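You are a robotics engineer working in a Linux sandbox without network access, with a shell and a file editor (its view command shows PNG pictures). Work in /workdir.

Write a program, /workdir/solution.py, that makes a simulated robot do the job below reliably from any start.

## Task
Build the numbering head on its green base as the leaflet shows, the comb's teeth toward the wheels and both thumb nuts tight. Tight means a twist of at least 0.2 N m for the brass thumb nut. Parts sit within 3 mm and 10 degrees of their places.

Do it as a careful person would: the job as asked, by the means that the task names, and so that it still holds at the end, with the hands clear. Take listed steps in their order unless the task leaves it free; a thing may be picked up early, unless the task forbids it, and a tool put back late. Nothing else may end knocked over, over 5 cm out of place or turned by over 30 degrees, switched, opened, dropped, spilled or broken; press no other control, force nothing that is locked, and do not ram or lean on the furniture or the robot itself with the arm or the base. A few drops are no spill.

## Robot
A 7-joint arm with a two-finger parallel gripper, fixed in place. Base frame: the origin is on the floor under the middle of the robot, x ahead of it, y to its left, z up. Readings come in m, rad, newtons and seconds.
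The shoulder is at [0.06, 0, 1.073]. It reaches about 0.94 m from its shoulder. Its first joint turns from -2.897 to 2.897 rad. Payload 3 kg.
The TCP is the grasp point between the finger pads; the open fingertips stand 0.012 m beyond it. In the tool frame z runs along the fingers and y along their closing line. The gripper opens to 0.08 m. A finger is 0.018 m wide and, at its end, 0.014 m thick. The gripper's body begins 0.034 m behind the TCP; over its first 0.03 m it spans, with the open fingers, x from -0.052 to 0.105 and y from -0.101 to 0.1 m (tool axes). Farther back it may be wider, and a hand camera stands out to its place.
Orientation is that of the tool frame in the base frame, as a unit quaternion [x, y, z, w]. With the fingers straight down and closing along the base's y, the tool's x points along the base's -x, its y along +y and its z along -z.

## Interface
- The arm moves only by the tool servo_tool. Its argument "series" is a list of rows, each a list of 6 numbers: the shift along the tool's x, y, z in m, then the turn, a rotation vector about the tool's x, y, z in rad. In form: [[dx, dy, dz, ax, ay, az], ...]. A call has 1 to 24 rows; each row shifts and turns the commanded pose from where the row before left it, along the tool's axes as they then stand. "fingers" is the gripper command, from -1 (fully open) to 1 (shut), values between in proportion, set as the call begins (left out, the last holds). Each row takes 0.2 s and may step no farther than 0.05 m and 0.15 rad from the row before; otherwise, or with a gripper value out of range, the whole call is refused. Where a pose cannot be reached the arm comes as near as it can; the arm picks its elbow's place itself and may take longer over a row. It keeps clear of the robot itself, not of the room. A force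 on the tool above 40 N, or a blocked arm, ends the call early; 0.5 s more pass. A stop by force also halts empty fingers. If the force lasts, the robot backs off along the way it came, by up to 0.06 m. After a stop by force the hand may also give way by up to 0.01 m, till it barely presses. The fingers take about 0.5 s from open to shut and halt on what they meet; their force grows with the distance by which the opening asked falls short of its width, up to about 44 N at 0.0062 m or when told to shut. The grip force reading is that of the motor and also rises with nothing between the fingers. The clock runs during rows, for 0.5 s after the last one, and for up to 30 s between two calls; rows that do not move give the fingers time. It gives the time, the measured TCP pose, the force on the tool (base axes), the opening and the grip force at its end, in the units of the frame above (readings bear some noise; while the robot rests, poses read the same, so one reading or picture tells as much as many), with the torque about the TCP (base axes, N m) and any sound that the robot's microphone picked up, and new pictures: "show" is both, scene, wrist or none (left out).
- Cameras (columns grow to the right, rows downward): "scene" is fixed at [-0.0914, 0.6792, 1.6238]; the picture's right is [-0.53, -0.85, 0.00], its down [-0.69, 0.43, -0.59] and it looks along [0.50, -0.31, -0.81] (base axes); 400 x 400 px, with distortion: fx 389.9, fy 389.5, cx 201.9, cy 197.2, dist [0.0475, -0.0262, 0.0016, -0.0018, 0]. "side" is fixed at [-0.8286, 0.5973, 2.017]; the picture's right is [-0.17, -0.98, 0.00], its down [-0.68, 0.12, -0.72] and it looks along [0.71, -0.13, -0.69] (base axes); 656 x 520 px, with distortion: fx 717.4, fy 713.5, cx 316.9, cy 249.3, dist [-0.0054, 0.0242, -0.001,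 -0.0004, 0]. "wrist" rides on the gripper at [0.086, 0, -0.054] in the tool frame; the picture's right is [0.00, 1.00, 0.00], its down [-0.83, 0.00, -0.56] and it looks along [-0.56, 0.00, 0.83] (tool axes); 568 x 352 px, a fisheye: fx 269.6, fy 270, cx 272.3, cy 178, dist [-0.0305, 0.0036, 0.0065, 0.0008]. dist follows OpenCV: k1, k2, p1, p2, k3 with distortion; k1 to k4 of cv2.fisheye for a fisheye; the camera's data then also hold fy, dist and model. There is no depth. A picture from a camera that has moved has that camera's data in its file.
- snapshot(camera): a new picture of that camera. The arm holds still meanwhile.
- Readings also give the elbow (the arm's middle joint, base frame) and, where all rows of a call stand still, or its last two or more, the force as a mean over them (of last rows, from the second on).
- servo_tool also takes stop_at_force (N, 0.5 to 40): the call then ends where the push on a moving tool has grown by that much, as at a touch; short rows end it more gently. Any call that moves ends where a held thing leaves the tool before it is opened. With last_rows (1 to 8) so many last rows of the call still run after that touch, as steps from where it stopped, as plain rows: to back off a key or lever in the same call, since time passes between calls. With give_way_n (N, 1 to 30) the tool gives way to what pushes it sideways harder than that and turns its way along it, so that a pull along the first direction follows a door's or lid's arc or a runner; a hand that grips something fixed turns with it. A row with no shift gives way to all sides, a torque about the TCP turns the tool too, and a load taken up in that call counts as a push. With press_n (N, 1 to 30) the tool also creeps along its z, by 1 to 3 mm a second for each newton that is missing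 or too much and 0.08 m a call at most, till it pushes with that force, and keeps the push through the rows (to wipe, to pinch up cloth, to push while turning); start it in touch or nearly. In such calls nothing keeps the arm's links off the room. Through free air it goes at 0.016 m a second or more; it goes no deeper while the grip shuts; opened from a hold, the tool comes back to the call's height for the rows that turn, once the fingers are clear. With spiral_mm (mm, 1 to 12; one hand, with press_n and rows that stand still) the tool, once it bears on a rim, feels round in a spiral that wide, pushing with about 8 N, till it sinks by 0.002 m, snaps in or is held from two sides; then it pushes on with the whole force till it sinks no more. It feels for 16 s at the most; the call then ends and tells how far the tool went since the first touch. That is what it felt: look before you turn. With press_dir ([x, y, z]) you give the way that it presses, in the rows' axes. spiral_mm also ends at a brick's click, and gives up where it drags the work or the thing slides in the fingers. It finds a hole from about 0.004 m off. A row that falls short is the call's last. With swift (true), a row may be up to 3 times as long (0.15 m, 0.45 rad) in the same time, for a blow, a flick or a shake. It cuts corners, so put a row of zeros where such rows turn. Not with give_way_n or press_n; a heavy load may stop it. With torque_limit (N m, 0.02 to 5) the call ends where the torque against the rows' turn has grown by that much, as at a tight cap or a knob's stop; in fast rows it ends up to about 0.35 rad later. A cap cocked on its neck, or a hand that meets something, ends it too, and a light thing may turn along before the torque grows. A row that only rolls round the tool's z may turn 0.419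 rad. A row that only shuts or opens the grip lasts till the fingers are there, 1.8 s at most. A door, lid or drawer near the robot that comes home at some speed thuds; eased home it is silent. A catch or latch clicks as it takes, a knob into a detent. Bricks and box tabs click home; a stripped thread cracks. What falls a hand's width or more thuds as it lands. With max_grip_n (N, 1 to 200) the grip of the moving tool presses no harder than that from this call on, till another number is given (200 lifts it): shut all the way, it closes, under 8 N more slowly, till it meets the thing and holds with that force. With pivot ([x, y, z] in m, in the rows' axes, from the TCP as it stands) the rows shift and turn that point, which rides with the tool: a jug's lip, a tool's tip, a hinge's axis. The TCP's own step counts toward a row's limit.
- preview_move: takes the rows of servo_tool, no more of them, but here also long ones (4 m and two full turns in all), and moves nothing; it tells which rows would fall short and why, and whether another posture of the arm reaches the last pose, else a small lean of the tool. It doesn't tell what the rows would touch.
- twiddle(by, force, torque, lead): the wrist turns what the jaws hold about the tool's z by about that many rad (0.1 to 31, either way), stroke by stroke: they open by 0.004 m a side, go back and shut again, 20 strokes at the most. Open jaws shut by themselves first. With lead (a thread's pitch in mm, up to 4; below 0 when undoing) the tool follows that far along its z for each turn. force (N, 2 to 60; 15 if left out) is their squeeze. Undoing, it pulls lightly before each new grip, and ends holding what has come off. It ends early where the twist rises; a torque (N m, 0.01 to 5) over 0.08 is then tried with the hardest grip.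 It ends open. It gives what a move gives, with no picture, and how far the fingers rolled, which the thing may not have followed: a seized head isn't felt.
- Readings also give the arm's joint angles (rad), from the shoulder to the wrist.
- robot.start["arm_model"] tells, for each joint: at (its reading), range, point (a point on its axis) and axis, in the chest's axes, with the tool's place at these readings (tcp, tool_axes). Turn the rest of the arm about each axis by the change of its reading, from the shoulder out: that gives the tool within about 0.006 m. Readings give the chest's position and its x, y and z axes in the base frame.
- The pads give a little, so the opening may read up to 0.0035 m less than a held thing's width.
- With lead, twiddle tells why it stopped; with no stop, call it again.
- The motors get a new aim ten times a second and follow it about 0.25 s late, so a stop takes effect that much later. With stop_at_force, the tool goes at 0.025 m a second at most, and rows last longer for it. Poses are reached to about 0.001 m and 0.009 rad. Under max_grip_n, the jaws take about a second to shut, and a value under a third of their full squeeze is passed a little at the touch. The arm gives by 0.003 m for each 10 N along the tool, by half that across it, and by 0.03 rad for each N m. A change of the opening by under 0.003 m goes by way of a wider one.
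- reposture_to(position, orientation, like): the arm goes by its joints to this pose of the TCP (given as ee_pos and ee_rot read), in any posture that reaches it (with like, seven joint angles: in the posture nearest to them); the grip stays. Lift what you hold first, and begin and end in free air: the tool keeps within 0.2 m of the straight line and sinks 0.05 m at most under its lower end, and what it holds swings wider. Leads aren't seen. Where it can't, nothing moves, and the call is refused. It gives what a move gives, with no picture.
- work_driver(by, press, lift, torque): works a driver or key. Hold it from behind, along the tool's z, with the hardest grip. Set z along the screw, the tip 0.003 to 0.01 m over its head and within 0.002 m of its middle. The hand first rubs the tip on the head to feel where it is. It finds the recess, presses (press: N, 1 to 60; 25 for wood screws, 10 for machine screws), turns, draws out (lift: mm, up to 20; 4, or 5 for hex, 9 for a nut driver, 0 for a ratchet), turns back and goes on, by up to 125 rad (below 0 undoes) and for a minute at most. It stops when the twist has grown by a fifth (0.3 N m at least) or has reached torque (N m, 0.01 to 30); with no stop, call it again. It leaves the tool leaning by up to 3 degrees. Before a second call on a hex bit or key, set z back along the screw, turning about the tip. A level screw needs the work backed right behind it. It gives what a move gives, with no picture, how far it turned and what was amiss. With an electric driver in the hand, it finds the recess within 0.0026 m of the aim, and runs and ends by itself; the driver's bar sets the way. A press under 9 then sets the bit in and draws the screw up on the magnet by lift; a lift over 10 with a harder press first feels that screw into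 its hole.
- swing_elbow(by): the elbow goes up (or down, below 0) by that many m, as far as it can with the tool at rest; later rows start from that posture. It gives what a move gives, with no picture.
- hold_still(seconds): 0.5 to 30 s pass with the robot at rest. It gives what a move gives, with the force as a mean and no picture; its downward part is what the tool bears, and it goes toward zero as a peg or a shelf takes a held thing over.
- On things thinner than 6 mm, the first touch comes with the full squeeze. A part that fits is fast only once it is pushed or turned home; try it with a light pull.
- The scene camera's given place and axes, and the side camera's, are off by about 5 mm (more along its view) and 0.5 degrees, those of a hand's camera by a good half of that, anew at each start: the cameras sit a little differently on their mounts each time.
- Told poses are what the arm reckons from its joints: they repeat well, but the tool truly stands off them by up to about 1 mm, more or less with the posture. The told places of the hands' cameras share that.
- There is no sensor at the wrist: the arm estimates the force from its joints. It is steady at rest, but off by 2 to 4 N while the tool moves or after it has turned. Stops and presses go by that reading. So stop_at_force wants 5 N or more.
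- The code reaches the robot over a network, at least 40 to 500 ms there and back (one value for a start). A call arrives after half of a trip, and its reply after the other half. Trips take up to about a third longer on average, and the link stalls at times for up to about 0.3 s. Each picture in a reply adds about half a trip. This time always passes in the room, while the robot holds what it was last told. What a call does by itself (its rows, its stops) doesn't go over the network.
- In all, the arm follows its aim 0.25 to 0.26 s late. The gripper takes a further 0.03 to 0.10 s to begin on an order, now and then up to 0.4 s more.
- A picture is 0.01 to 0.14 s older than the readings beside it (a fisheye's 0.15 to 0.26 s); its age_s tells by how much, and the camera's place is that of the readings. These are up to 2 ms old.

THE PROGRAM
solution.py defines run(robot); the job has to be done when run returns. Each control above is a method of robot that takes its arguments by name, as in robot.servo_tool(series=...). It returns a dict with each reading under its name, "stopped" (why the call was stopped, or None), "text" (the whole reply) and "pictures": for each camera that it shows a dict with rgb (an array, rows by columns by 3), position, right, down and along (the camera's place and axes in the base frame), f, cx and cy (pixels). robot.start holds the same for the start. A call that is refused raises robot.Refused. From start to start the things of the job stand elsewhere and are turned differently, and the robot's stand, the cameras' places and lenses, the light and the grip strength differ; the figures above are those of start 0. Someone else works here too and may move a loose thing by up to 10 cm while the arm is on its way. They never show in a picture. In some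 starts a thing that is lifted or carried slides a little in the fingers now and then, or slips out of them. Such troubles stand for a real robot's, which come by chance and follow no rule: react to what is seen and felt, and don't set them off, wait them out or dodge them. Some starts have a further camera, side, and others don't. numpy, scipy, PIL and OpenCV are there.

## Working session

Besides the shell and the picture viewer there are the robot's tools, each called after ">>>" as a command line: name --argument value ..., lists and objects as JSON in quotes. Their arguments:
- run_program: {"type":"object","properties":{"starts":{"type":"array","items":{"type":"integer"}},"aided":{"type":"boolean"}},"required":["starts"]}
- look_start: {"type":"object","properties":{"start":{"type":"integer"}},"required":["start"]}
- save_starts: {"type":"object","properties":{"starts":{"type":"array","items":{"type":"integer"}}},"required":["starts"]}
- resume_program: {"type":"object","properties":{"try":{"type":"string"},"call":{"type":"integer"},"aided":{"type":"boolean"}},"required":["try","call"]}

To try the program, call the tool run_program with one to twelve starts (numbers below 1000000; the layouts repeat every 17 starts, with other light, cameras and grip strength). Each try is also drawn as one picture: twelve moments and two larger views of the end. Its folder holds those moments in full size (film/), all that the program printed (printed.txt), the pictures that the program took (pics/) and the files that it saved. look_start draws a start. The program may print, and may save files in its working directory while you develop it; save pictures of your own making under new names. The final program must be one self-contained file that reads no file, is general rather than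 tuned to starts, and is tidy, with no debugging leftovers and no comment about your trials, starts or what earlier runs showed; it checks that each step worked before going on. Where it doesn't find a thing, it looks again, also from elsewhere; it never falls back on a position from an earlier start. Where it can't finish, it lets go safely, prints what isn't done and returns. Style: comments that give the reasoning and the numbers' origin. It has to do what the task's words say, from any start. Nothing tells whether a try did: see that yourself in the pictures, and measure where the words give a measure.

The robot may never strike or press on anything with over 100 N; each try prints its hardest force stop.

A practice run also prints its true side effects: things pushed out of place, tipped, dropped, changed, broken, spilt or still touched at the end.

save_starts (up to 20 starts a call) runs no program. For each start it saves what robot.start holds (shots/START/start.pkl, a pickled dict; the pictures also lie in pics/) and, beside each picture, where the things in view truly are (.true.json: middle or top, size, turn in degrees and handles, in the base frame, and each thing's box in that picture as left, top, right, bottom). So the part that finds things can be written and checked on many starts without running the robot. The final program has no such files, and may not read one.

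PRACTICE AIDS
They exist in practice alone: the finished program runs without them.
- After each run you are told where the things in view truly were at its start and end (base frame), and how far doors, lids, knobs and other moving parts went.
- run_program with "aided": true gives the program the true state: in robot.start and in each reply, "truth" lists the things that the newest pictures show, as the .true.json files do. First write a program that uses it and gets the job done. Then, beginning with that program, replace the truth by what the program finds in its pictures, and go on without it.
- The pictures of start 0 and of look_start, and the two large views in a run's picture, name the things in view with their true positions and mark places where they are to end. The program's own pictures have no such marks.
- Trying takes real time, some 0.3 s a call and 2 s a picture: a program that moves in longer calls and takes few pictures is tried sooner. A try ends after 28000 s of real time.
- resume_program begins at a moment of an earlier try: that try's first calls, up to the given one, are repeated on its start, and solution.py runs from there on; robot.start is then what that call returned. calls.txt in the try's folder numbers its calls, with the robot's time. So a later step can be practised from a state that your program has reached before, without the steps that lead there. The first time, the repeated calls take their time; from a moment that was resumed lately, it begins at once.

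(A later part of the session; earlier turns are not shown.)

```bash
cd /workdir; cat solution.py | sed -n 620,1180p
```

```text
    def __init__(self, kind, frame, width):
        super().__init__(kind, frame)
        self.width = width


def top_grid(frame, half_x, half_y, cell):
    """Points that cover a rectangle in a frame's plane, as a picture's rows and columns."""
    x, y = np.meshgrid(np.arange(-half_x, half_x, cell), np.arange(-half_y, half_y, cell))
    return frame.out(np.dstack([x, y, 0 * x]))


def tint(rgb):
    """Redness and yellowness as logs of ratios, which shade doesn't change, and the brightness."""
    logs = np.log(rgb + 8)
    return logs[..., 0] - logs[..., 1], logs[..., 1] - logs[..., 2], rgb.mean(-1)


def has_colour(kind, views, frame):
    tints = [tint(np.median(rgb[seen], 0)) for rgb, seen in (v.colours(frame.out(kind.face)) for v in views)
             if seen.mean() > 0.6]
    return bool(tints) and kind.colour(*np.mean(tints, 0))


def base_match(views, centre, half):
    """The level placement, near a centre, that looks most like a red bar on a green block, and its score."""
    cell = 4 * MM
    grid = top_grid(Frame(centre), half, half, cell)
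    yaws, window = np.arange(0, np.pi, 0.13), top_grid(Frame(), 0.12, 0.121, cell)
    scores = np.zeros((len(yaws), *grid.shape[:2]))
    for view in views:
        rgb, seen = view.colours(grid)
        redness, yellowness, _ = tint(rgb)
        red = np.clip((redness - 0.2) / 0.3, 0, 1) * np.clip((0.45 - yellowness) / 0.2, 0, 1) * seen
        green = np.clip(yellowness - redness, -0.1, 0.5) * (redness < 0.1) * seen
        for score, yaw in zip(scores, yaws):
            x, y, _ = abs(window @ turn_z(yaw) / MM).transpose(2, 0, 1)
            bar, block = (x < 56) & (y < 14), (x < 68) & (y < 44) & (y > 20)
            around = (x < 95) & (y < 75) & ((x > 80) | (y > 60))
            red_bar, green_block = (cv2.filter2D(np.float32(image), -1, inner / inner.sum() - outer / outer.sum())
                                    for image, inner, outer in ((red, bar, block), (green, block, around)))
            score += np.maximum(red_bar, 0) * np.maximum(green_block, 0)
    best = np.unravel_index(scores.argmax(), scores.shape)
    return scores[best], Frame(grid[best[1:]], turn_z(yaws[best[0]]))


def edge_field(views, grid):
    """How clearly and which way edges run in the grid's plane, with their angles doubled.

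    Edges that aren't in that plane fall apart from view to view and average out."""
    field, count = 0, 0
    for view in views:
        colours, seen = view.colours(grid)
        gx, gy = (cv2.Scharr(colours, -1, dx, 1 - dx) / 32 for dx in (1, 0))
        xx, yy, xy = (cv2.GaussianBlur((a * b).sum(2), (0, 0), 0.7) for a, b in ((gx, gx), (gy, gy), (gx, gy)))
        field = field + np.dstack([xx - yy, 2 * xy]) * (seen / (xx + yy + 2 * FAINT ** 2))[..., None]
        count = count + seen
    return np.float32(field / np.maximum(count, min(len(views), 2))[..., None])


def stencil(points, tangents, size):
    """A square picture, to match with `edge_field`, of edges at so many cells from its middle."""
    x, y = np.clip(np.round(points[:, :2]).astype(int) + size, 0, 2 * size).T
    angle = 2 * np.arctan2(tangents[:, 1], tangents[:, 0])
    picture = np.zeros((2 * size + 1, 2 * size + 1, 2), np.float32)
    np.add.at(picture, (y, x), -np.c_[np.cos(angle), np.sin(angle)])
    return picture


def outline_matches(kind, views, area, half_x, half_y, most):
    """The placements in the area's plane where the kind's top face fits the edges best."""
    cell = 1.5 * MM
    grid = top_grid(area, half_x, half_y, cell)
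    field = edge_field(views, grid)
    rows = kind.shape.rows
    rows = rows[rows[:, 8] > 0.5]
    scores = []
    for spin in kind.spins():
        R = turn_z(spin)
        outline = stencil(rows[:, :3] @ R.T / cell, rows[:, 3:6] @ R.T, int(kind.radius / cell) + 2)
        scores.append(sum(cv2.filter2D(field[..., i], -1, outline[..., i]) for i in (0, 1)) / len(rows))
    best, spin = np.max(scores, 0), np.array(kind.spins())[np.argmax(scores, 0)]
    peaks = np.argwhere((best > 0.2) & (best == cv2.dilate(best, np.ones((15, 15)))))
    peaks = sorted(map(tuple, peaks), key=lambda at: -best[at])[:most]
    return [Frame(grid[at], area.R @ turn_z(spin[at])) for at in peaks]


def best_fit(kind, views, guesses, shift, rise, tilt=0.0, reaches=(4, 3, 2, 1.5, 1.5)):
    """Fits a part from each guess, within these spreads; gives the best support and its placement."""
    sigma = [shift, shift, rise, tilt, tilt, 0.1 * bool(kind.repeats)]
    return max((fit(kind.shape, views, guess, sigma, reaches) for guess in guesses), key=first)


def teeth_evidence(views, frame):
    """How much the pictures speak for teeth on a comb's +x side: by their edges, and by their being grey."""
    edges, greys = np.concatenate([borne_out(TEETH, view, frame) for view in views]), []
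    for view in views:
        points = TEETH.facing(frame.into(view.eye.p))[0] * (1, 0, 1)
        rgb, seen = view.colours(frame.out(points))
        red, yellow, _ = tint(rgb[seen])
        greys.append(np.exp(-0.5 * ((red + yellow) / 0.1) ** 2))
    return (edges.sum() + 0.5 * np.concatenate(greys).sum()) / (len(edges) + 10)


def teeth_side(kind, views, frame, least=0.0):
    """A comb's frame, turned with its x toward the teeth if there is so much evidence of them."""
    if kind is not COMB:
        return frame
    ends = [frame] if frame.R[2, 2] > 0.9 else [frame, COMB.turned_over(frame)]
    sides = [end.spun(quarter * np.pi / 2) for end in ends for quarter in range(4)]
    evidence, side = max(((teeth_evidence(views, side), side) for side in sides), key=first)
    return side if evidence > least else frame


def marked_points(views):
    """The places of marks, such as print, that show in two pictures from different sides."""
    sift, marks, points = cv2.SIFT_create(), [], []
    for view in views:
        keys, looks = sift.detectAndCompute(np.uint8(view.rgb.mean(2)), np.uint8(view.depth > 1))
        if len(keys) > 1:
            marks.append((view.eye.p, view.rays([key.pt for key in keys]) @ view.eye.R.T, looks))
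    for (p, rays_p, looks_p), (q, rays_q, looks_q) in itertools.combinations(marks, 2):
        for pair, runner_up in cv2.BFMatcher().knnMatch(looks_p, looks_q, k=2):
            s, t = rays_p[pair.queryIdx], rays_q[pair.trainIdx]
            across = np.cross(s, t)
            if pair.distance < 0.8 * runner_up.distance and np.linalg.norm(across) > 0.15:
                far_p, far_q, gap = np.linalg.solve(np.c_[s, -t, unit(across)], q - p)
                if min(far_p, far_q) > 0.05 and abs(gap) < 2 * MM:
                    points.append(p + far_p * s)
    return np.reshape(points, (-1, 3))


def find_leaflet(views, base):
    """The middle of the leaning leaflet, z out of its face; None if the pictures don't show it."""
    table = base.p[2] - BASE_HEIGHT
    points = marked_points(views)
    away = np.linalg.norm((points - base.p)[:, :2], axis=1)
    points, printed = points[(points[:, 2] > table + 15 * MM) & (away > 0.09) & (away < 0.7)], []
    for a, b, c in np.random.default_rng(0).choice(points, (800, 3)) if len(points) else []:
        normal = unit(np.cross(b - a, c - a))
        on = points[abs((points - a) @ normal) < 3 * MM]
        if 0.2 < abs(normal[2]) < 0.8 and len(on) > len(printed):
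            printed = on
    if len(printed) < 25:
        return None
    centre = printed.mean(0)
    normal = np.linalg.svd(printed - centre, full_matrices=False)[2][2]
    normal *= np.sign(normal[2])
    level = unit(np.cross(UP, normal))
    up_slope = np.cross(normal, level)
    foot = Frame(centre + up_slope * (table - centre[2]) / up_slope[2], np.c_[level, up_slope, normal])
    # The print doesn't show how far the sheet goes, so its two side edges are looked for.
    cell = 3 * MM
    edges = edge_field(views, top_grid(foot.moved(0.09 * up_slope), 0.4, 0.08, cell))[..., 0].mean(0)
    span = round(LEAFLET[0] / cell)
    middles = np.arange(len(edges) - span) * cell - 0.4 + LEAFLET[0] / 2
    left, right = np.percentile(foot.into(printed)[:, 0], (2, 98))
    covers = (middles - left < LEAFLET[0] / 2) & (right - middles < LEAFLET[0] / 2)
    return foot.nudged([middles[np.argmax(edges[:-span] + edges[span:] + covers)], LEAFLET[1] / 2, 0, 0, 0, 0])


def novelty(kind, old, new, gone):
    """Where (0 to 1) a picture shows the kind's colour and differs from an older one from the same pose.

    The parts that have gone since are painted out of the older one first, with their shadows."""
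    before = cv2.inpaint(np.uint8(old.rgb), cv2.dilate(old.covered(gone), np.ones((9, 9))), 3, cv2.INPAINT_TELEA)
    before, after = (cv2.blur(np.float32(rgb), (3, 3)) for rgb in (before, new.rgb))
    change = np.log((after + 20) / (before + 20))
    # The exposure differs from picture to picture. Grain and soft shadows make up to 0.08 of a change.
    change = abs(change - np.median(change[new.depth > 1], 0)).max(2)
    shown = np.float32(np.clip(change / 0.1 - 0.8, 0, 1) * (kind.colour(*tint(after)) & ~is_wood(*tint(after))))
    return cv2.morphologyEx(shown, cv2.MORPH_OPEN, np.ones((3, 3)))


def new_spots(kind, views, novelties, bench):
    """The places within reach, up to 50 mm over the table, that are new in all pictures that see them.

    The likeliest comes first. Where known parts show, a picture tells nothing."""
    cell, shown, count = 4 * MM, 1, 0
    levels = np.arange(3, 50, 6) * MM - BASE_HEIGHT
    grid = np.array([top_grid(bench.base.raised(level), 0.6, 0.4, cell) for level in levels])
    for view, new in zip(views, novelties):
        pixels, seen = view.locate(view.eye.into(grid))
        seen &= view.read(view.covered(bench.built + bench.loose), pixels, cv2.INTER_NEAREST) == 0
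        shown, count = shown * np.where(seen, 0.1 + 0.9 * view.read(new, pixels), 1), count + seen
    shown = np.float32((shown ** (1 / np.maximum(count, 1)) - 0.1) * np.minimum(count / 2, 1))
    spread = 0.6 * max(kind.radius, kind.height / 2) / cell
    scores = np.array([cv2.GaussianBlur(layer, (0, 0), spread) for layer in shown])
    best = scores.max(0)
    peaks = np.argwhere((best > 0.05) & (best == cv2.dilate(best, np.ones((11, 11)))))
    spots = [grid[scores[:, i, j].argmax(), i, j] for i, j in sorted(peaks, key=lambda at: -best[tuple(at)])]
    return [spot for spot in spots if 0.25 < flat_distance(spot, bench.arm.shoulder) < 0.9]


def attitudes(kind):
    """The ways in which a fallen part may be turned, so close that its ends differ by about 4 mm."""
    step = max(4 * MM / max(kind.radius, kind.height / 2), 0.16 * (not kind.tall))
    for tilt in np.linspace(0, np.pi / 2, int(np.pi / 2 / step) + 2):
        for way in np.linspace(0, 2 * np.pi, int(2 * np.pi * np.sin(tilt) / step) + 1, endpoint=False):
            for spin, over in itertools.product(kind.spins(), (0, np.pi) if kind in (RATCHET, NUT) else (0,)):
                yield turn(tilt * heading(way)) @ turn([over, 0, 0]) @ turn_z(spin)


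def find_fallen(kind, views, point, bench):
    """The support and placement of a part, not yet known, that lies in any way with its middle near a point."""
    cell, reach = 2 * MM, 10
    size = int(np.hypot(kind.radius, kind.height / 2) / cell) + 4
    cube = np.array(list(itertools.product(range(-reach, reach + 1), repeat=3)))
    shifts = cell * cube[np.linalg.norm(cube, axis=1) < reach]
    for part in bench.built + bench.loose:
        shifts = shifts[np.linalg.norm(point + shifts - part.middle, axis=1) > 4 * MM]
    # Each picture is mapped on a screen through that point, where a shifted part's outline only shifts.
    screens = [Frame(point, turn(swing(UP, unit(view.eye.p - point)))) for view in views]
    half = (size + reach + 0.01) * cell
    fields = [edge_field([view], top_grid(screen, half, half, cell)) for view, screen in zip(views, screens)]
    cells = [tuple(np.round(screen.into(point + shifts) / cell + reach).astype(int).T[1::-1]) for screen in screens]
    guesses = []
    for R in attitudes(kind):
        frame = Frame(point + R[:, 2] * kind.height / 2, R)
        above_table = frame.out(kind.body)[:, 2].min() + shifts[:, 2] > bench.table - 4 * MM
        if above_table.any():
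            scores, count = 0, 0
            for view, screen, field, at in zip(views, screens, fields, cells):
                points, tangents = kind.shape.facing(frame.into(view.eye.p))
                q = screen.into(frame.out(points))
                q = q / (1 - q[:, 2:] / np.linalg.norm(view.eye.p - point))
                outline = stencil(q / cell, tangents @ R.T @ screen.R, size)
                scores = scores + cv2.matchTemplate(field, outline, cv2.TM_CCORR)[at]
                count += len(points)
            scores = above_table * scores / count
            guesses.append((scores.max(), frame.moved(shifts[scores.argmax()])))
    guesses = [frame for _, frame in sorted(guesses, key=first, reverse=True)[:16]]
    score, frame = best_fit(kind, views, guesses, 3 * MM, 3 * MM, 0.12, (3, 3, 2, 1.5, 1.5))
    if any(np.linalg.norm(Part(kind, frame).middle - part.middle) < 3 * MM for part in bench.built + bench.loose):
        score = 0
    # A round part's frame is turned so that a level grip is among those tried.
    return score, frame if kind.repeats else frame.spun(bearing(frame.R[2]))


# The base as the hand may meet it: its three posts, and the tops of its red plate and green block.
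POSTS = np.array([(x * POST_PITCH + u, v, z) for x in (-1, 0, 1) for u, v in polygon(4 * MM, 6)
                  for z in np.arange(POST_TIP, 0, -5 * MM)])
BLOCK = MM * np.array([(x, y, z) for half_x, half_y, z in ((58, 16, 0), (76, 51, -4))
                       for x in np.linspace(-half_x, half_x, 27)
                       for y in np.linspace(-half_y, half_y, half_y // 3 + 1)])
# From the table under them: a tray's peg, of a collar and a short pin, and the plate's rest, a board with two ribs.
PEG = MM * np.array([(x, y, z) for radius, z in ((9, 21), (3.5, 27)) for x, y in polygon(radius, 10)])
REST = MM * np.array([(x, y, 16 if 22 < abs(x) < 36 else 4) for x in range(-50, 51, 5) for y in range(-25, 26, 5)])
# A tray is 12 mm high and reaches half way to where the next peg would be; its edge has the points closest.
TRAY = np.array([(x / 24, y / 24, 12 * MM) for x, y in itertools.product(range(-12, 13), repeat=2)
                 if 12 in (abs(x), abs(y)) or x % 3 == y % 3 == 0])


def obstacle(points, margin):
    """Points, each with the distance that the hand should keep from it."""
    points = np.reshape(points, (-1, 3))
    return np.c_[points, np.full(len(points), margin * MM)]


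def lowest(pose, boxes):
    """The height of the lowest corner of boxes on the tool."""
    return pose.p[2] + (boxes * pose.R[2]).min(1).sum(1).min()


def toe(R):
    """The way from the TCP to the fingertips' lowest point, which is a corner if the tool is pitched."""
    return R @ (8 * MM * np.clip(-R[2, 0] / 0.4, -1, 1), 0, 12 * MM)


def crowding(room):
    """The cost of having less room than the margins ask; a third of them is the least that will do."""
< truncated lines 271-324 >
...ote_rests(self):
        """Notes what the waiting parts lie on: the plate's rest, and the trays with their pegs 64 and 70 mm apart."""
        rests = [Frame(at_height(part.frame.p, self.table), part.frame.R).out(REST)
                 for part in self.loose if part.kind is PLATE]
        for kinds, pitch in (((RATCHET,), 64 * MM), ((STEEL, BRASS), 70 * MM)):
            pegs = [at_height(part.middle, self.table) for part in self.loose if part.kind in kinds]
            pairs = sorted(itertools.combinations(pegs, 2), key=lambda pair: flat_distance(*pair))
            if RATCHET in kinds and len(pegs) == 5:
                # Six pegs stand in two rows, whose middle lies between the farthest two; that gives the empty one.
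                pegs.append(3 * sum(pairs[-1]) - sum(pegs))
            yaw = np.angle(sum(np.exp(4j * bearing(b - a)) for a, b in pairs if flat_distance(a, b) < 1.1 * pitch)) / 4
            rests += [Frame(peg, turn_z(yaw)).out(np.r_[PEG, TRAY * (pitch, pitch, 1)]) for peg in pegs]
        self.fixed = np.concatenate([self.fixed] + [obstacle(rest, 3) for rest in rests])

    def move_base(self, base):
        base = Frame(at_height(base.p, self.base.p[2]), turn_z(bearing(base.R[:, 0])))
        for part in self.built:
            part.frame = base @ self.base.inverse() @ part.frame
        self.base = base

    def obstacles(self, without=None):
        found = [self.fixed, obstacle(self.base.out(POSTS), 5), obstacle(self.base.out(BLOCK), 3)]
        found += [obstacle(part.points, 3) for part in self.built]
        return np.concatenate(found + [obstacle(part.points, 8) for part in self.loose if part is not without])

    def settle(self, part):
        """Lays a part that was found nearly level flat on what is under it, whose height is better known."""
        axis, around = part.frame.R[:, 2], self.obstacles(part)
        if abs(axis[2]) > np.cos(0.1):
            R = turn(swing(axis, UP * np.sign(axis[2]))) @ part.frame.R
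            part.frame = Frame(part.middle + R[:, 2] * part.kind.height / 2, R)
            under = around[np.linalg.norm(around[:, :2] - part.middle[:2], axis=1) < 8 * MM, 2]
            rise = min(np.r_[under, self.table] - part.points[:, 2].min(), key=abs)
            part.frame = part.frame.raised(rise * (abs(rise) < 3 * MM))

    def room(self, pose, boxes, obstacles):
        """The least distance of boxes on the tool from the obstacles and the table, in margins; 1 is enough."""
        q, margins = pose.into(obstacles[:, :3]), obstacles[:, 3:]
        near = ((q > boxes[:, 0].min(0) - margins) & (q < boxes[:, 1].max(0) + margins)).all(1)
        gaps = np.maximum(np.maximum(boxes[:, :1] - q[near], q[near] - boxes[:, 1:]), 0)
        nearest = np.sqrt(np.einsum("bnk,bnk->bn", gaps, gaps).min(0)) / margins[near, 0]
        return nearest.min(initial=(lowest(pose, boxes) - self.table) / (3 * MM))

    def strain(self, pose, yaw=None):
        """How awkward a pose is for the arm; infinite where it is out of reach or the wrist's range."""
        if pose.R[2, 2] > -np.cos(1.1) or self.arm.wrist_bend(pose) < self.arm.least_bend:
            return np.inf
        (turned, lean), spare = self.arm.yaw_and_lean(pose), self.arm.spare_reach(pose)
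        if spare < 0 or abs(turned) > 2.6 - 0.5 * np.linalg.norm(lean):
            return np.inf
        wanted = -self.arm.mid_yaw if yaw is None else yaw
        return np.linalg.norm(lean) + 0.05 * abs(turned - wanted) + 0.4 * max(0, 1 - spare / (15 * MM))

    def mistrust(self, pose):
        """The cost of a pose for being like those that have failed; after two of them, it isn't tried again."""
        like = sum(flat_distance(old.p, pose.p) < 0.04 and abs(old.R[:, 1] @ pose.R[:, 1]) > 0.93
                   and old.R[:, 2] @ pose.R[:, 2] > 0.95 for old in self.failed)
        return (0, 1.5, np.inf)[min(like, 2)]

    def is_on_post(self, goal):
        return goal.p[2] > self.base.p[2]

    def approaches(self, part, goal):
        """Each way to turn the tool for a grip on a part, with the least that it will cost there and at the goal."""
        kind, tilt = part.kind, np.arccos(np.clip(goal.R[2, 2], -1, 1))
        # A nut is turned by the wrist, so it has to be held along the tool's axis.
        pitches = [0] if kind is NUT and self.is_on_post(goal) else np.arange(-32, 32) * np.pi / 32
        # The plate is taken across its width only; a roll lifts that end of the hand from what stands beside it.
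        rolls = (0, -0.08, 0.08, -0.16, 0.16) if kind is PLATE else (0,)
        sides = [turn_z(side) for side in np.linspace(0, 2 * np.pi, kind.repeats or 24, endpoint=False)]
        ends = [turn([side * np.pi / 2, 0, 0]) for side in (-1, 1) if kind.tall and tilt > 1]
        for pitch, roll in itertools.product(pitches, rolls):
            askew = tool_axes(0, pitch) @ turn([roll, 0, 0])
            lean_at_goal = abs(abs(pitch) - tilt)
            ways = [(side, 2 * abs(roll), lean_at_goal) for side in sides if lean_at_goal < 1.2]
            for side, cost, later in ways + [(end, 0.3, 0) for end in ends]:
                R = part.frame.R @ side @ askew
                if abs(R[2, 1]) < 0.5:
                    cost += self.strain(Frame(part.frame.p, R)) + self.mistrust(Frame(part.middle, R)) + abs(R[2, 1])
                    yield cost + max(later - 0.06, 0), cost, R

    def grip(self, part, R, around, firm):
        """The best grip on a part with the tool turned so, as (cost, pose, width, opening).

        A grip that is shallower, nearer to an end or less wide open is less sure but needs less room."""
        kind, best = part.kind, (np.inf, None, None, None)
        teeth = obstacle(part.frame.out(TEETH.points if kind is COMB else np.zeros((0, 3))), 3)
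        # The pads have to come at least 3 mm down a flat part's rim.
        axis = part.frame.R[:, 2]
        highest_toe = min(kind.height / 2, 4 * MM) * abs(axis[2]) - abs(axis @ R[:, 1]) * kind.width / 2 - 3 * MM
        highest_toe = -5 * MM if kind.tall else highest_toe
        grips = itertools.product(holds(part, R, firm), (0, 0.25, 0.5, 0.75, 1), (20, 10))
        for (cost, pinch, width), shallow, slack in grips:
            cost += 0.5 * shallow + 0.03 * (20 - slack)
            opening = width + slack * MM
            if cost < best[0] and opening < 0.081:
                offset = shallow * (highest_toe * UP - toe(R)) @ R - (1 - shallow) * kind.pinch[1] * UP
                pose = Frame(pinch + R @ (offset * (1, 0, 1)), R)
                # The fingertips come down gently, so their last 2 mm may touch what the part lies on.
                room = self.room(pose, hand_boxes(opening, tip=10), around)
                if width == kind.width:
                    room = min(room, self.room(pose, hand_boxes(width, tip=10), teeth))
                if self.strain(pose) < np.inf:
                    best = min(best, (cost + crowding(room), pose, width, opening), key=first)
        return best

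    def release(self, load, goal, yaw=None):
        """The best pose to let a load go at its goal, as (cost, pose).

        Where the hand doesn't fit there, it lets go as little higher as it can; on a post, that guides the part."""
        if self.is_on_post(goal):
            turns = {COMB: 1, PLATE: 2}.get(load.kind, 24)
            places = [(0, goal.spun(i * 2 * np.pi / turns)) for i in range(turns)]
            most, dear = np.clip(self.tips - 6 * MM - goal.p[2] + load.kind.height, 0, 60 * MM), 10
        else:
            places, most, dear = stances(load, goal), (10 if load.kind.tall else 20) * MM, 100
        poses = [(cost, place @ load.frame.inverse()) for cost, place in places]
        poses = sorted(((cost + self.strain(pose, yaw), pose) for cost, pose in poses), key=first)
        boxes = np.r_[hand_boxes(load.width - 2 * MM), hand_boxes(load.width + RELEASE)]
        around, best = self.obstacles(), (np.inf, None)
        for drop, (strain, pose) in itertools.product(np.arange(0, most + 0.1 * MM, 2 * MM), poses):
            cost = strain + dear * drop
            if cost < best[0]:
                higher = pose.raised(drop)
                best = min(best, (cost + crowding(self.room(higher, boxes, around)), higher), key=first)
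        return best

    def plan(self, part, goal):
        """The best grip that also lets the part be put at its goal, as (pose, load, opening); None if there is none."""
        around = np.r_[self.obstacles(part), obstacle(part.points, 3)]
        best, releases = (np.inf, None), {}
        for least, cost, R in sorted(self.approaches(part, goal), key=first):
            if least >= best[0]:
                break
            extra, pose, width, opening = self.grip(part, R, around, self.is_on_post(goal))
            if least + extra < best[0]:
                load = Load(part.kind, pose.inverse() @ part.frame, width)
                # From whichever side a round part is taken, it goes on alike.
                x, _, z = load.frame.R.T
                way = tuple(np.round(np.r_[load.frame.p, z, x * part.kind.flat_sides], 4))
                if way not in releases:
                    releases[way] = self.release(load, goal)[0]
                best = min(best, (cost + extra + releases[way], (pose, load, opening)), key=first)
        return best[1]

    def openness(self, point, things):
        """How far a point is from the nearest thing, up to 0.1 m.

        Things over 40 mm high get in the way of the hand's body, and so count from 70 mm farther."""
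        extra = 0.07 * (things[:, 2] > self.table + 0.04)
        return min((np.linalg.norm(things[:, :2] - point[:2], axis=1) - extra).min(), 0.1)

    def open_ways(self, part, around):
        """Shifts by about half a part's size that bump into nothing and leave it more in the open, best first."""
        points, length = part.points, max(part.kind.radius, part.kind.height / 2) + 10 * MM
        walls = around[(around[:, 2] > points[:, 2].min() + 2 * MM) & (around[:, 2] < points[:, 2].max() + 30 * MM)]
        outline = ConvexHull(points[:, :2]).equations

        def touched(shift):
            return np.sum(((walls[:, :2] - shift[:2]) @ outline[:, :2].T + outline[:, 2]).max(1) < 2 * MM)

        shifts = [length * heading(way) for way in ALL_ROUND]
        gains = [(self.openness(part.middle + shift, around) - self.openness(part.middle, around), shift)
                 for shift in shifts if max(touched(i / 4 * shift) for i in (1, 2, 3, 4)) <= touched(0 * shift)]
        return [shift for gain, shift in sorted(gains, key=first, reverse=True) if gain > 3 * MM]

    def plan_drag(self, part):
        """How to draw a part out with the shut fingertips on top of it, as (pose, shift); None if there is no way."""
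        around, boxes = self.obstacles(part), hand_boxes(0, tip=10)
        roof = ConvexHull(part.points).equations
        roof = roof[roof[:, 2] > 0.01]
        axes = [tool_axes(yaw, pitch) for yaw in ALL_ROUND for pitch in np.arange(-0.75, 1, 0.125)]
        for shift in self.open_ways(part, around):
            best, front = (np.inf, None), part.points[np.argmax(part.points @ shift)]
            for forward, R in itertools.product((0, 0.35, 0.7), axes):
                touch = part.middle + forward * (front - part.middle)
                pose = Frame(at_height(touch, np.min(-(roof[:, :2] @ touch[:2] + roof[:, 3]) / roof[:, 2])) - toe(R), R)
                cost = 0.5 * forward + max(self.strain(pose), self.strain(pose.moved(shift))) + self.mistrust(pose)
                if cost < best[0]:
                    cost += crowding(min(self.room(pose.moved(share * shift), boxes, around) for share in (0, 0.5, 1)))
                    best = min(best, (cost, pose), key=first)
            if best[1]:
                return best[1], shift
        return None

    def cleared(self, pose, boxes, around):
        """A pose, raised till boxes on the tool have their margins and 10 mm more from what is under them."""
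        while pose.p[2] < self.table + 0.35 and self.room(pose.raised(-10 * MM), boxes, around) < 1:
            pose = pose.raised(6 * MM)
        return pose

    def path(self, start, goal, boxes, carrying):
        """Poses up, across and down to a goal. What is carried is kept low, so that it wouldn't fall far.

        The hand's body always passes over the tallest loose part, as someone may have moved that."""
        # The poses that are checked lie up to 16 mm apart, so the margins grow by half of that.
        around, poses, heights = self.obstacles() + (0, 0, 0, 8 * MM), [start] + self.arm.between(start, goal, 3), []
        for pose in poses:
            pose = pose.raised(min(0, start.p[2] - pose.p[2]) if carrying else 0)
            pose = pose.raised(max(0, self.table + (45 if carrying else 90) * MM - lowest(pose, boxes)))
            heights.append(self.cleared(pose, boxes, around).p[2])
        # Each row is as high as all the way to its neighbours asks, and there are no dips between.
        heights = maximum_filter1d(heights, 5, mode="nearest")[::3]
        heights = np.minimum(np.maximum.accumulate(heights), np.maximum.accumulate(heights[::-1])[::-1])
        path = [Frame(at_height(pose.p, height), pose.R) for pose, height in zip(poses[::3], heights)]
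        return path[int(heights[0] <= start.p[2]):] + [goal] * int(abs(heights[-1] - goal.p[2]) > 0.01 * MM)


def locate_base(robot, arm):
    """Finds the base, and gives its rough frame and the hand's picture of it."""
    views = [View(picture) for name, picture in robot.start["pictures"].items() if name != "wrist"]
    start = bearing(arm.pose.p - arm.shoulder)
    for attempt in range(6):
        # The fixed cameras give the way to it; a bench's usual height will do to aim the hand's camera.
        score, base = base_match(views, at_height(arm.shoulder, 0.77), 0.95)
        if attempt and score < 0.05:
            base = Frame(at_height(arm.shoulder, 0.77) + 0.55 * heading(start + 0.7 * (attempt // 2) * (-1) ** attempt))
        R = tool_axes(bearing(base.p - arm.shoulder), 0.3)
        arm.go(*arm.between(arm.aim, arm.aimed_at(base.p, 0.48, R)), still=2)
        views.append(arm.look())
        score, base = base_match(views[-1:], base.p, 0.4)
        if score > 0.05:
            return base, views[-1]
        views.insert(0, View(robot.snapshot(camera="scene")["pictures"]["scene"]))
    raise Trouble("the green base is nowhere to be seen")


def facing_outward(arm, base):
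    """The yaw across the base's row of posts that points away from the robot."""
    across = base.R[:, 1]
    return bearing(across * np.sign(across @ (base.p - arm.shoulder)))


def calibrate(arm, views, base):
    """Fits the base's place and the camera's mount together, from pictures with the hand turned differently."""
    def seen_as(x, i):
        return (views[i].tool.moved(x[12 + 3 * i:15 + 3 * i]) @ arm.mount.nudged(x[6:12])).inverse() @ base.nudged(x)
```

```bash
cd /workdir; cat solution.py | sed -n 1180,1530p
```

```text
    # Spreads of the base's pose, of the mount's, and of the arm's own error at each picture.
    sigma = [0.01, 0.01, 0.005, 0, 0, 0.05] + [4 * MM] * 3 + [0.007] * 3 + [ARM_ERROR] * 3 * len(views)
    x = solve(BASE, views, seen_as, sigma, (18, 10, 5, 4, 3, 2, 1.5, 1.5))
    arm.mount = arm.mount.nudged(x[6:12])
    for i, view in enumerate(views):
        view.eye = view.tool.moved(x[12 + 3 * i:15 + 3 * i]) @ arm.mount
    return base.nudged(x)


def find_parts(kind, views, bench):
    """The parts of a kind that wait on the table, from the surest on."""
    found = []
    for guess in outline_matches(kind, views, bench.base.raised(kind.rests - BASE_HEIGHT), 0.55, 0.4, 14):
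        score, frame = best_fit(kind, views, [guess], 2 * MM, MM, reaches=(3, 2, 1.5))
        on_base = (abs(bench.base.into(frame.p)[:2]) < (0.075, 0.05)).all()
        if score > 0.28 and not on_base and has_colour(kind, views, frame):
            found.append((score, Part(kind, teeth_side(kind, views, frame))))
    return [part for _, part in sorted(found, key=first, reverse=True)]


def follow_base(views, bench, others):
    """Corrects the base's place, and tells whether it was seen. It stands loose, and the arm errs by its posture."""
    shape, known, hiding = BASE, bench.base, bench.built
    for i, part in enumerate(bench.built):
        if part.kind is PLATE:
            shape, known, hiding = PLATE.shape, part.frame, bench.built[i + 1:]
    views = [view.behind(hiding + others) for view in views]
    score, frame = fit(shape, views, known, [2 * MM, 2 * MM, ARM_ERROR, 0, 0, 0.02], (4, 3, 2, 1.5))
    if score < 0.6:
        far = fit(shape, views, known, [6 * MM, 6 * MM, ARM_ERROR, 0, 0, 0.06], (12, 8, 4, 3, 2, 1.5))
        score, frame = far if far[0] > score + 0.05 else (score, frame)
    if score > 0.4:
        bench.move_base(frame @ known.inverse() @ bench.base)
    return score > 0.4


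def fit_in_hand(kind, held, view):
    """Where a part is in the fingers: they centre it, but it may have slid or turned between the pads."""
    def placed(x, start):
        return Frame(x[:3], turn([x[3], x[4], 0])) @ start.spun(x[5])

    def tried(start):
        eye = view.eye.inverse() @ view.tool
        x = solve(kind.shape, [view], lambda x, i: eye @ placed(x, start), sigma, (8, 4, 3, 2, 1.5, 1.5))
        return support(kind.shape, [view], [view.tool @ placed(x, start)]), placed(x, start)

    sigma = [2 * MM, 0.5 * MM, 2 * MM, 0.005, 0.04, 0.1 if kind is RATCHET else 0.01 * bool(kind.repeats)]
    best = tried(held)
    if best[0] < 0.4:
        slides = itertools.product((0, -5 * MM, 5 * MM), (0, 5 * MM), (0, -0.15, 0.15, -0.35, 0.35))
        best = max([tried(placed([x, 0, z, 0, pitch, 0], held)) for x, z, pitch in slides], key=first)
    return best


class Job:
    """Builds the numbering head, one part after the other, and checks each."""

    def __init__(self, robot):
        self.robot, self.arm = robot, Arm(robot)
        self.bench = None
        self.load = None
        self.steps = list(STEPS)
        self.overviews = 0
        self.first_views, self.first_parts = [], []     # the table as it was found
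        self.empty_spots = []   # where the present search has looked in vain

    @property
    def goal(self):
        """Where the part of the present step belongs."""
        return self.bench.base @ self.steps[0][1]

    # Moving

    def boxes(self, opening):
        """The room that the hand and its load take up, while the fingers go to an opening."""
        held = [[[self.load.points.min(0), self.load.points.max(0)]]] if self.load else [hand_boxes(opening)]
        return np.concatenate([hand_boxes(self.arm.opening)] + held)

    def travel(self, goal, opening=0.08):
        """Goes to a pose clear of all that is known, and comes to rest there. Empty fingers take on that opening."""
        options = {} if self.load else {"fingers": fingers_for(opening)}
        for _ in range(2):
            if self.bench:
                path = self.bench.path(self.arm.aim, goal, self.boxes(opening), bool(self.load))
            else:
                path = self.arm.between(self.arm.aim, goal)
            arrived = self.arm.go(*path, still=2, **options)
            self.check_load()
            if arrived:
                return
        raise Trouble("the arm didn't get to its goal")

    def straighten(self):
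        """Unwinds the arm if need be, 0.1 m higher than the leaflet and where the upper arm is about upright."""
        arm, way = self.arm, bearing(self.bench.base.p - self.arm.shoulder)
        if arm.is_wound_up():
            pose = Frame(at_height(arm.shoulder + 0.55 * heading(way), self.bench.table + 0.39), tool_axes(way))
            with contextlib.suppress(Trouble):
                self.travel(pose)
            if np.linalg.norm(arm.pose.p - pose.p) < 0.02:
                arm.unwind(pose)

    def rise(self, height):
        self.arm.go(self.arm.aim.raised(height), step=0.015, still=2)

    def check_load(self):
        if self.load and self.arm.opening < self.load.width - 8 * MM:
            self.load = None
            raise Trouble("it slipped out of the fingers")

    def look_from(self, pose):
        self.travel(self.bench.cleared(pose, self.boxes(0.08), self.bench.obstacles()) if self.bench else pose)
        return self.arm.look()

    def look_at(self, point, distance, yaw, pitch):
        return self.look_from(self.arm.aimed_at(point, distance, tool_axes(yaw, pitch)))

    def look_round(self, point):
        """Near pictures of a point from three sides."""
        out = bearing(point - self.arm.shoulder)
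        return [self.look_at(point, 0.2, out + turned, 0.15).behind(self.bench.built) for turned in (-1.2, 0.8, 2.8)]

    # Getting to know the table

    def overview(self, base):
        """Three pictures from along the table; each time from other places, in case a thing was hidden."""
        out = facing_outward(self.arm, base)
        ahead, twist, pitch = ((0, 0, 0.35), (0.07, 0.5, 0.2), (-0.05, -0.5, 0.2))[self.overviews % 3]
        self.overviews += 1
        table = Frame(base.p - BASE_HEIGHT * UP, turn_z(out))
        return [self.look_at(table.out([ahead, y, 0]), 0.36, out + twist * np.sign(y), pitch)
                for y in (-0.22, 0.03, 0.28)]

    def study_table(self):
        """Finds the base, the leaflet and the parts, and calibrates the hand's camera on the base."""
        arm = self.arm
        base, high = locate_base(self.robot, arm)
        self.first_views = self.overview(base)
        wide, close = [high] + self.first_views, []
        # Its height shows only now, from pictures that are far apart.
        _, base = max((base_match(wide, base.p + rise * UP, 0.16) for rise in np.arange(-8, 9) * 0.01), key=first)
        _, base = fit(BASE, wide, base, [0.01, 0.01, 0.01, 0, 0, 0.1], (12, 8, 4, 3, 2))
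        out = facing_outward(arm, base)
        looks = (-1.4, 0, 0.19), (0, 0.45, 0.24), (0, -0.25, 0.21), (1.4, 0, 0.19), (2.4, 0.1, 0.2)
        for turned, pitch, distance in looks:
            close.append(self.look_at(base.p + 0.03 * UP, distance, out + turned, pitch))
        base = calibrate(arm, wide + close, base)
        if support(BASE, close, [base] * len(close)) < 0.4:
            raise Trouble("the base doesn't look as it should")
        base = max((base, base.spun(np.pi)), key=lambda frame: support(SIDE_POSTS, close, [frame] * len(close)))
        leaflet = find_leaflet(wide + close, base)
        while leaflet is None and self.overviews < 3:
            wide += self.overview(base)
            leaflet = find_leaflet(wide + close, base)
        if leaflet is None:
            raise Trouble("the leaflet, which the hand has to keep clear of, wasn't found")
        self.bench = Bench(arm, base, leaflet)
        self.take_stock(self.first_views)
        if len(self.bench.loose) < len(STEPS):
            self.take_stock(self.overview(base))
        self.first_parts = [Part(part.kind, part.frame) for part in self.bench.loose]
        self.bench.note_rests()

    def prepare(self):
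        """Studies the table; if that fails, again from other places, as the base may have been moved meanwhile."""
        told = self.arm.mount
        for _ in range(2):
            try:
                return self.study_table()
            except Trouble as trouble:
                print(f"Looking again: {trouble}")
                self.arm.mount, self.bench = told, None
        return self.study_table()

    def take_stock(self, views):
        """Adds the parts that are still needed and wait in their usual way to those known."""
        bench, needed, before = self.bench, [kind for kind, _ in self.steps], len(self.bench.loose)
        for kind in dict.fromkeys(needed):
            known = [part for part in bench.loose if part.kind is kind]
            if len(known) < needed.count(kind):
                found = [new for new in find_parts(kind, views, bench)
                         if all(flat_distance(old.middle, new.middle) > 0.02 for old in bench.loose)]
                found = found[:needed.count(kind) - len(known)]
                bench.loose += sorted(found, key=lambda part: flat_distance(part.middle, self.arm.shoulder))
        # From afar, the comb's teeth are faint or hidden behind it.
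        for comb in [part for part in bench.loose[before:] if part.kind is COMB]:
            near = self.look_round(comb.middle)
            _, frame = best_fit(COMB, near, [comb.frame], 3 * MM, MM, reaches=(6, 4, 3, 2, 1.5))
            comb.frame = teeth_side(COMB, near, frame)

    def find_base_again(self, views):
        """Follows the base in overview pictures, also where it has been moved a long way."""
        bench, before = self.bench, self.bench.base
        if not follow_base(views, bench, []):
            _, base = base_match(views, before.p, 0.2)
            bench.move_base(base.spun(np.pi * (base.R[:, 0] @ before.R[:, 0] < 0)))
            if not follow_base(views, bench, []):
                bench.move_base(before)

    # Looking for what has fallen or been moved

    def inspect(self, kind, point):
        """Looks round a point; gives the support of the likeliest new part of this kind there, and the part."""
        bench, views = self.bench, self.look_round(point)
        score, frame = find_fallen(kind, views, point, bench)
        part = Part(kind, teeth_side(kind, views, frame))
        bench.settle(part)
        # Aslant, metal mirrors what is beside it, so a wrong colour only tells against a part.
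        return score - 0.15 * (not has_colour(kind, views, frame)), part

    def find_again(self, kind, point):
        score, part = self.inspect(kind, point)
        if score < kind.least:
            raise Trouble(f"the {kind.name} didn't stay where it was left")
        self.bench.loose.insert(0, part)
        return part

    def search(self, kind):
        """Takes the first overview again, and looks closely where something new has the colour of this kind."""
        bench = self.bench
        views = [self.look_from(old.tool) for old in self.first_views]
        self.find_base_again(views)
        gone = [old for old in self.first_parts
                if all(flat_distance(old.middle, part.middle) > 0.01 for part in bench.loose)]
        novelties = [novelty(kind, old, new, gone) for old, new in zip(self.first_views, views)]
        spots = [spot for spot in new_spots(kind, views, novelties, bench)
                 if all(flat_distance(spot, empty) > 0.015 for empty in self.empty_spots)]
        best = kind.least, None
        for spot in spots[:3]:
            score, part = self.inspect(kind, spot)
            if score < kind.least:
                self.empty_spots.append(spot)
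            best = max(best, (score, part), key=first)
            if score > kind.least + 0.12:
                break
        if best[1]:
            # It comes first, as it may lie on another part or in the way.
            bench.loose.insert(0, best[1])

    # Fetching a part

    def next_part(self, kind):
        """The first known part of a kind; looks around where none is known."""
        for attempt in range(5):
            for part in self.bench.loose:
                if part.kind is kind:
                    return part
            if attempt in (0, 2):
                self.take_stock(self.overview(self.bench.base))
            elif attempt in (1, 3):
                self.search(kind)
        raise Lost(f"no {kind.name} is to be seen on the table")

    def fetch(self, kind):
        """Takes a part so that it can go to its goal, if need be after putting it or a neighbour elsewhere."""
        for _ in range(6):
            self.straighten()
            part = self.next_part(kind)
            if self.pick(part, self.goal):
                return
            if not self.rearrange(part):
                break
        # It may be a false find, so the search goes on elsewhere.
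        self.bench.loose = [other for other in self.bench.loose if other is not part]
        self.empty_spots.append(part.middle)
        raise Trouble("no grip on it is within reach and clear of other things")

    def rearrange(self, part):
        """Gets a part into a better place for a grip, and tells whether there was a way to.

        It goes to a free spot: upright, else so aslant that it tips upright, else on its side, else as it
        lies. With no room for the fingers round it, it is drawn out; with none for the hand, a tall neighbour goes."""
        place, tilt = self.free_spot(), np.arccos(np.clip(part.frame.R[2, 2], -1, 1))
        tipping = 0.5 * np.arctan2(part.kind.width, part.kind.height)
        ways_up = [turn([0, angle, 0]) for angle in (0, tipping, np.pi / 2) if angle < tilt + 0.7 * (angle != tipping)]
        neighbours = [other for other in self.bench.loose
                      if other.kind.tall and 0 < flat_distance(other.middle, part.middle) < HAND_SPAN]
        return (any(self.move(part, Frame(place, R)) for R in ways_up + [part.frame.R]) or self.drag(part)
                or any(self.move(other, Frame(self.free_spot(part), other.frame.R)) for other in neighbours))

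    def move(self, part, spot):
        picked = self.pick(part, spot)
        if picked:
            self.set_down(spot)
        return picked

    def drag(self, part):
        """Draws a part out under the fingertips, whose rubber holds better than what it lies on."""
        arm, plan = self.arm, self.bench.plan_drag(part)
        if plan:
            pose, shift = plan
            self.bench.failed.append(pose)
            self.travel(pose.raised(15 * MM), 0)
            arm.go(pose.raised(-3 * MM), step=0.002, stop_at_force=5)
            # It goes in short pulls, between which the push settles.
            for _ in range(8):
                if not arm.go(arm.aim.moved(shift / 8), press_n=4, press_dir=(-UP @ pose.R).tolist()):
                    break
            arm.take_over(arm.now)
            self.rise(20 * MM)
            self.bench.loose.remove(part)
            if flat_distance(self.find_again(part.kind, part.middle + 0.7 * shift).middle, part.middle) > 8 * MM:
                self.bench.failed.pop()
        return bool(plan)

    def plan(self, part, goal):
        """Plans a grip; a part that is the same either way up is tried with its other end for the top, too."""
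        plan = self.bench.plan(part, goal)
        if plan is None and part.kind in REVERSIBLE and part.frame.R[2, 2] < 0.5:
            part.frame = part.kind.turned_over(part.frame)
            plan = self.bench.plan(part, goal)
        return plan

    def pick(self, part, goal):
        """Looks at a part closely, grips and lifts it. False if there is no way to, from where it lies."""
        arm, kind = self.arm, part.kind
        for _ in range(3):
            plan = self.plan(part, goal)
            if plan is None:
                return False
            pose, load, opening = plan
            self.bench.failed.append(pose)
            self.travel(pose.raised(part.points[:, 2].max() + 18 * MM - lowest(pose, hand_boxes(opening))), opening)
            before = part.frame
            self.look_closely(part)
            self.bench.failed.pop()
            change = before.inverse() @ part.frame
            if np.linalg.norm(change.p) < 4 * MM and np.linalg.norm(rotvec(change.R)) < 0.2:
                break
        else:
            raise Trouble("it doesn't stay where it was seen")
        self.bench.loose.remove(part)
        self.bench.failed.append(pose)
        self.take_hold(part.frame, load)
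        self.bench.failed.pop()
        arm.go(arm.aim.raised(15 * MM), step=0.008)
        self.check_load()
        return True

    def look_closely(self, part):
        """Corrects a part's place from a near picture; forgets the part if it is no longer there."""
        view = self.arm.look().behind(self.bench.built)
        score, frame = best_fit(part.kind, [view], [part.frame], 4 * MM, 0.7 * MM, reaches=(10, 5, 3, 2, 1.5))
        if score < part.kind.least:
            self.bench.loose.remove(part)
            raise Trouble("it is no longer where it was")
        part.frame = teeth_side(part.kind, [view], frame, PLAIN_TEETH)

    def take_hold(self, frame, load):
        """Lowers the open fingers to a part, slowly at the end, and shuts them to hold it as planned."""
```

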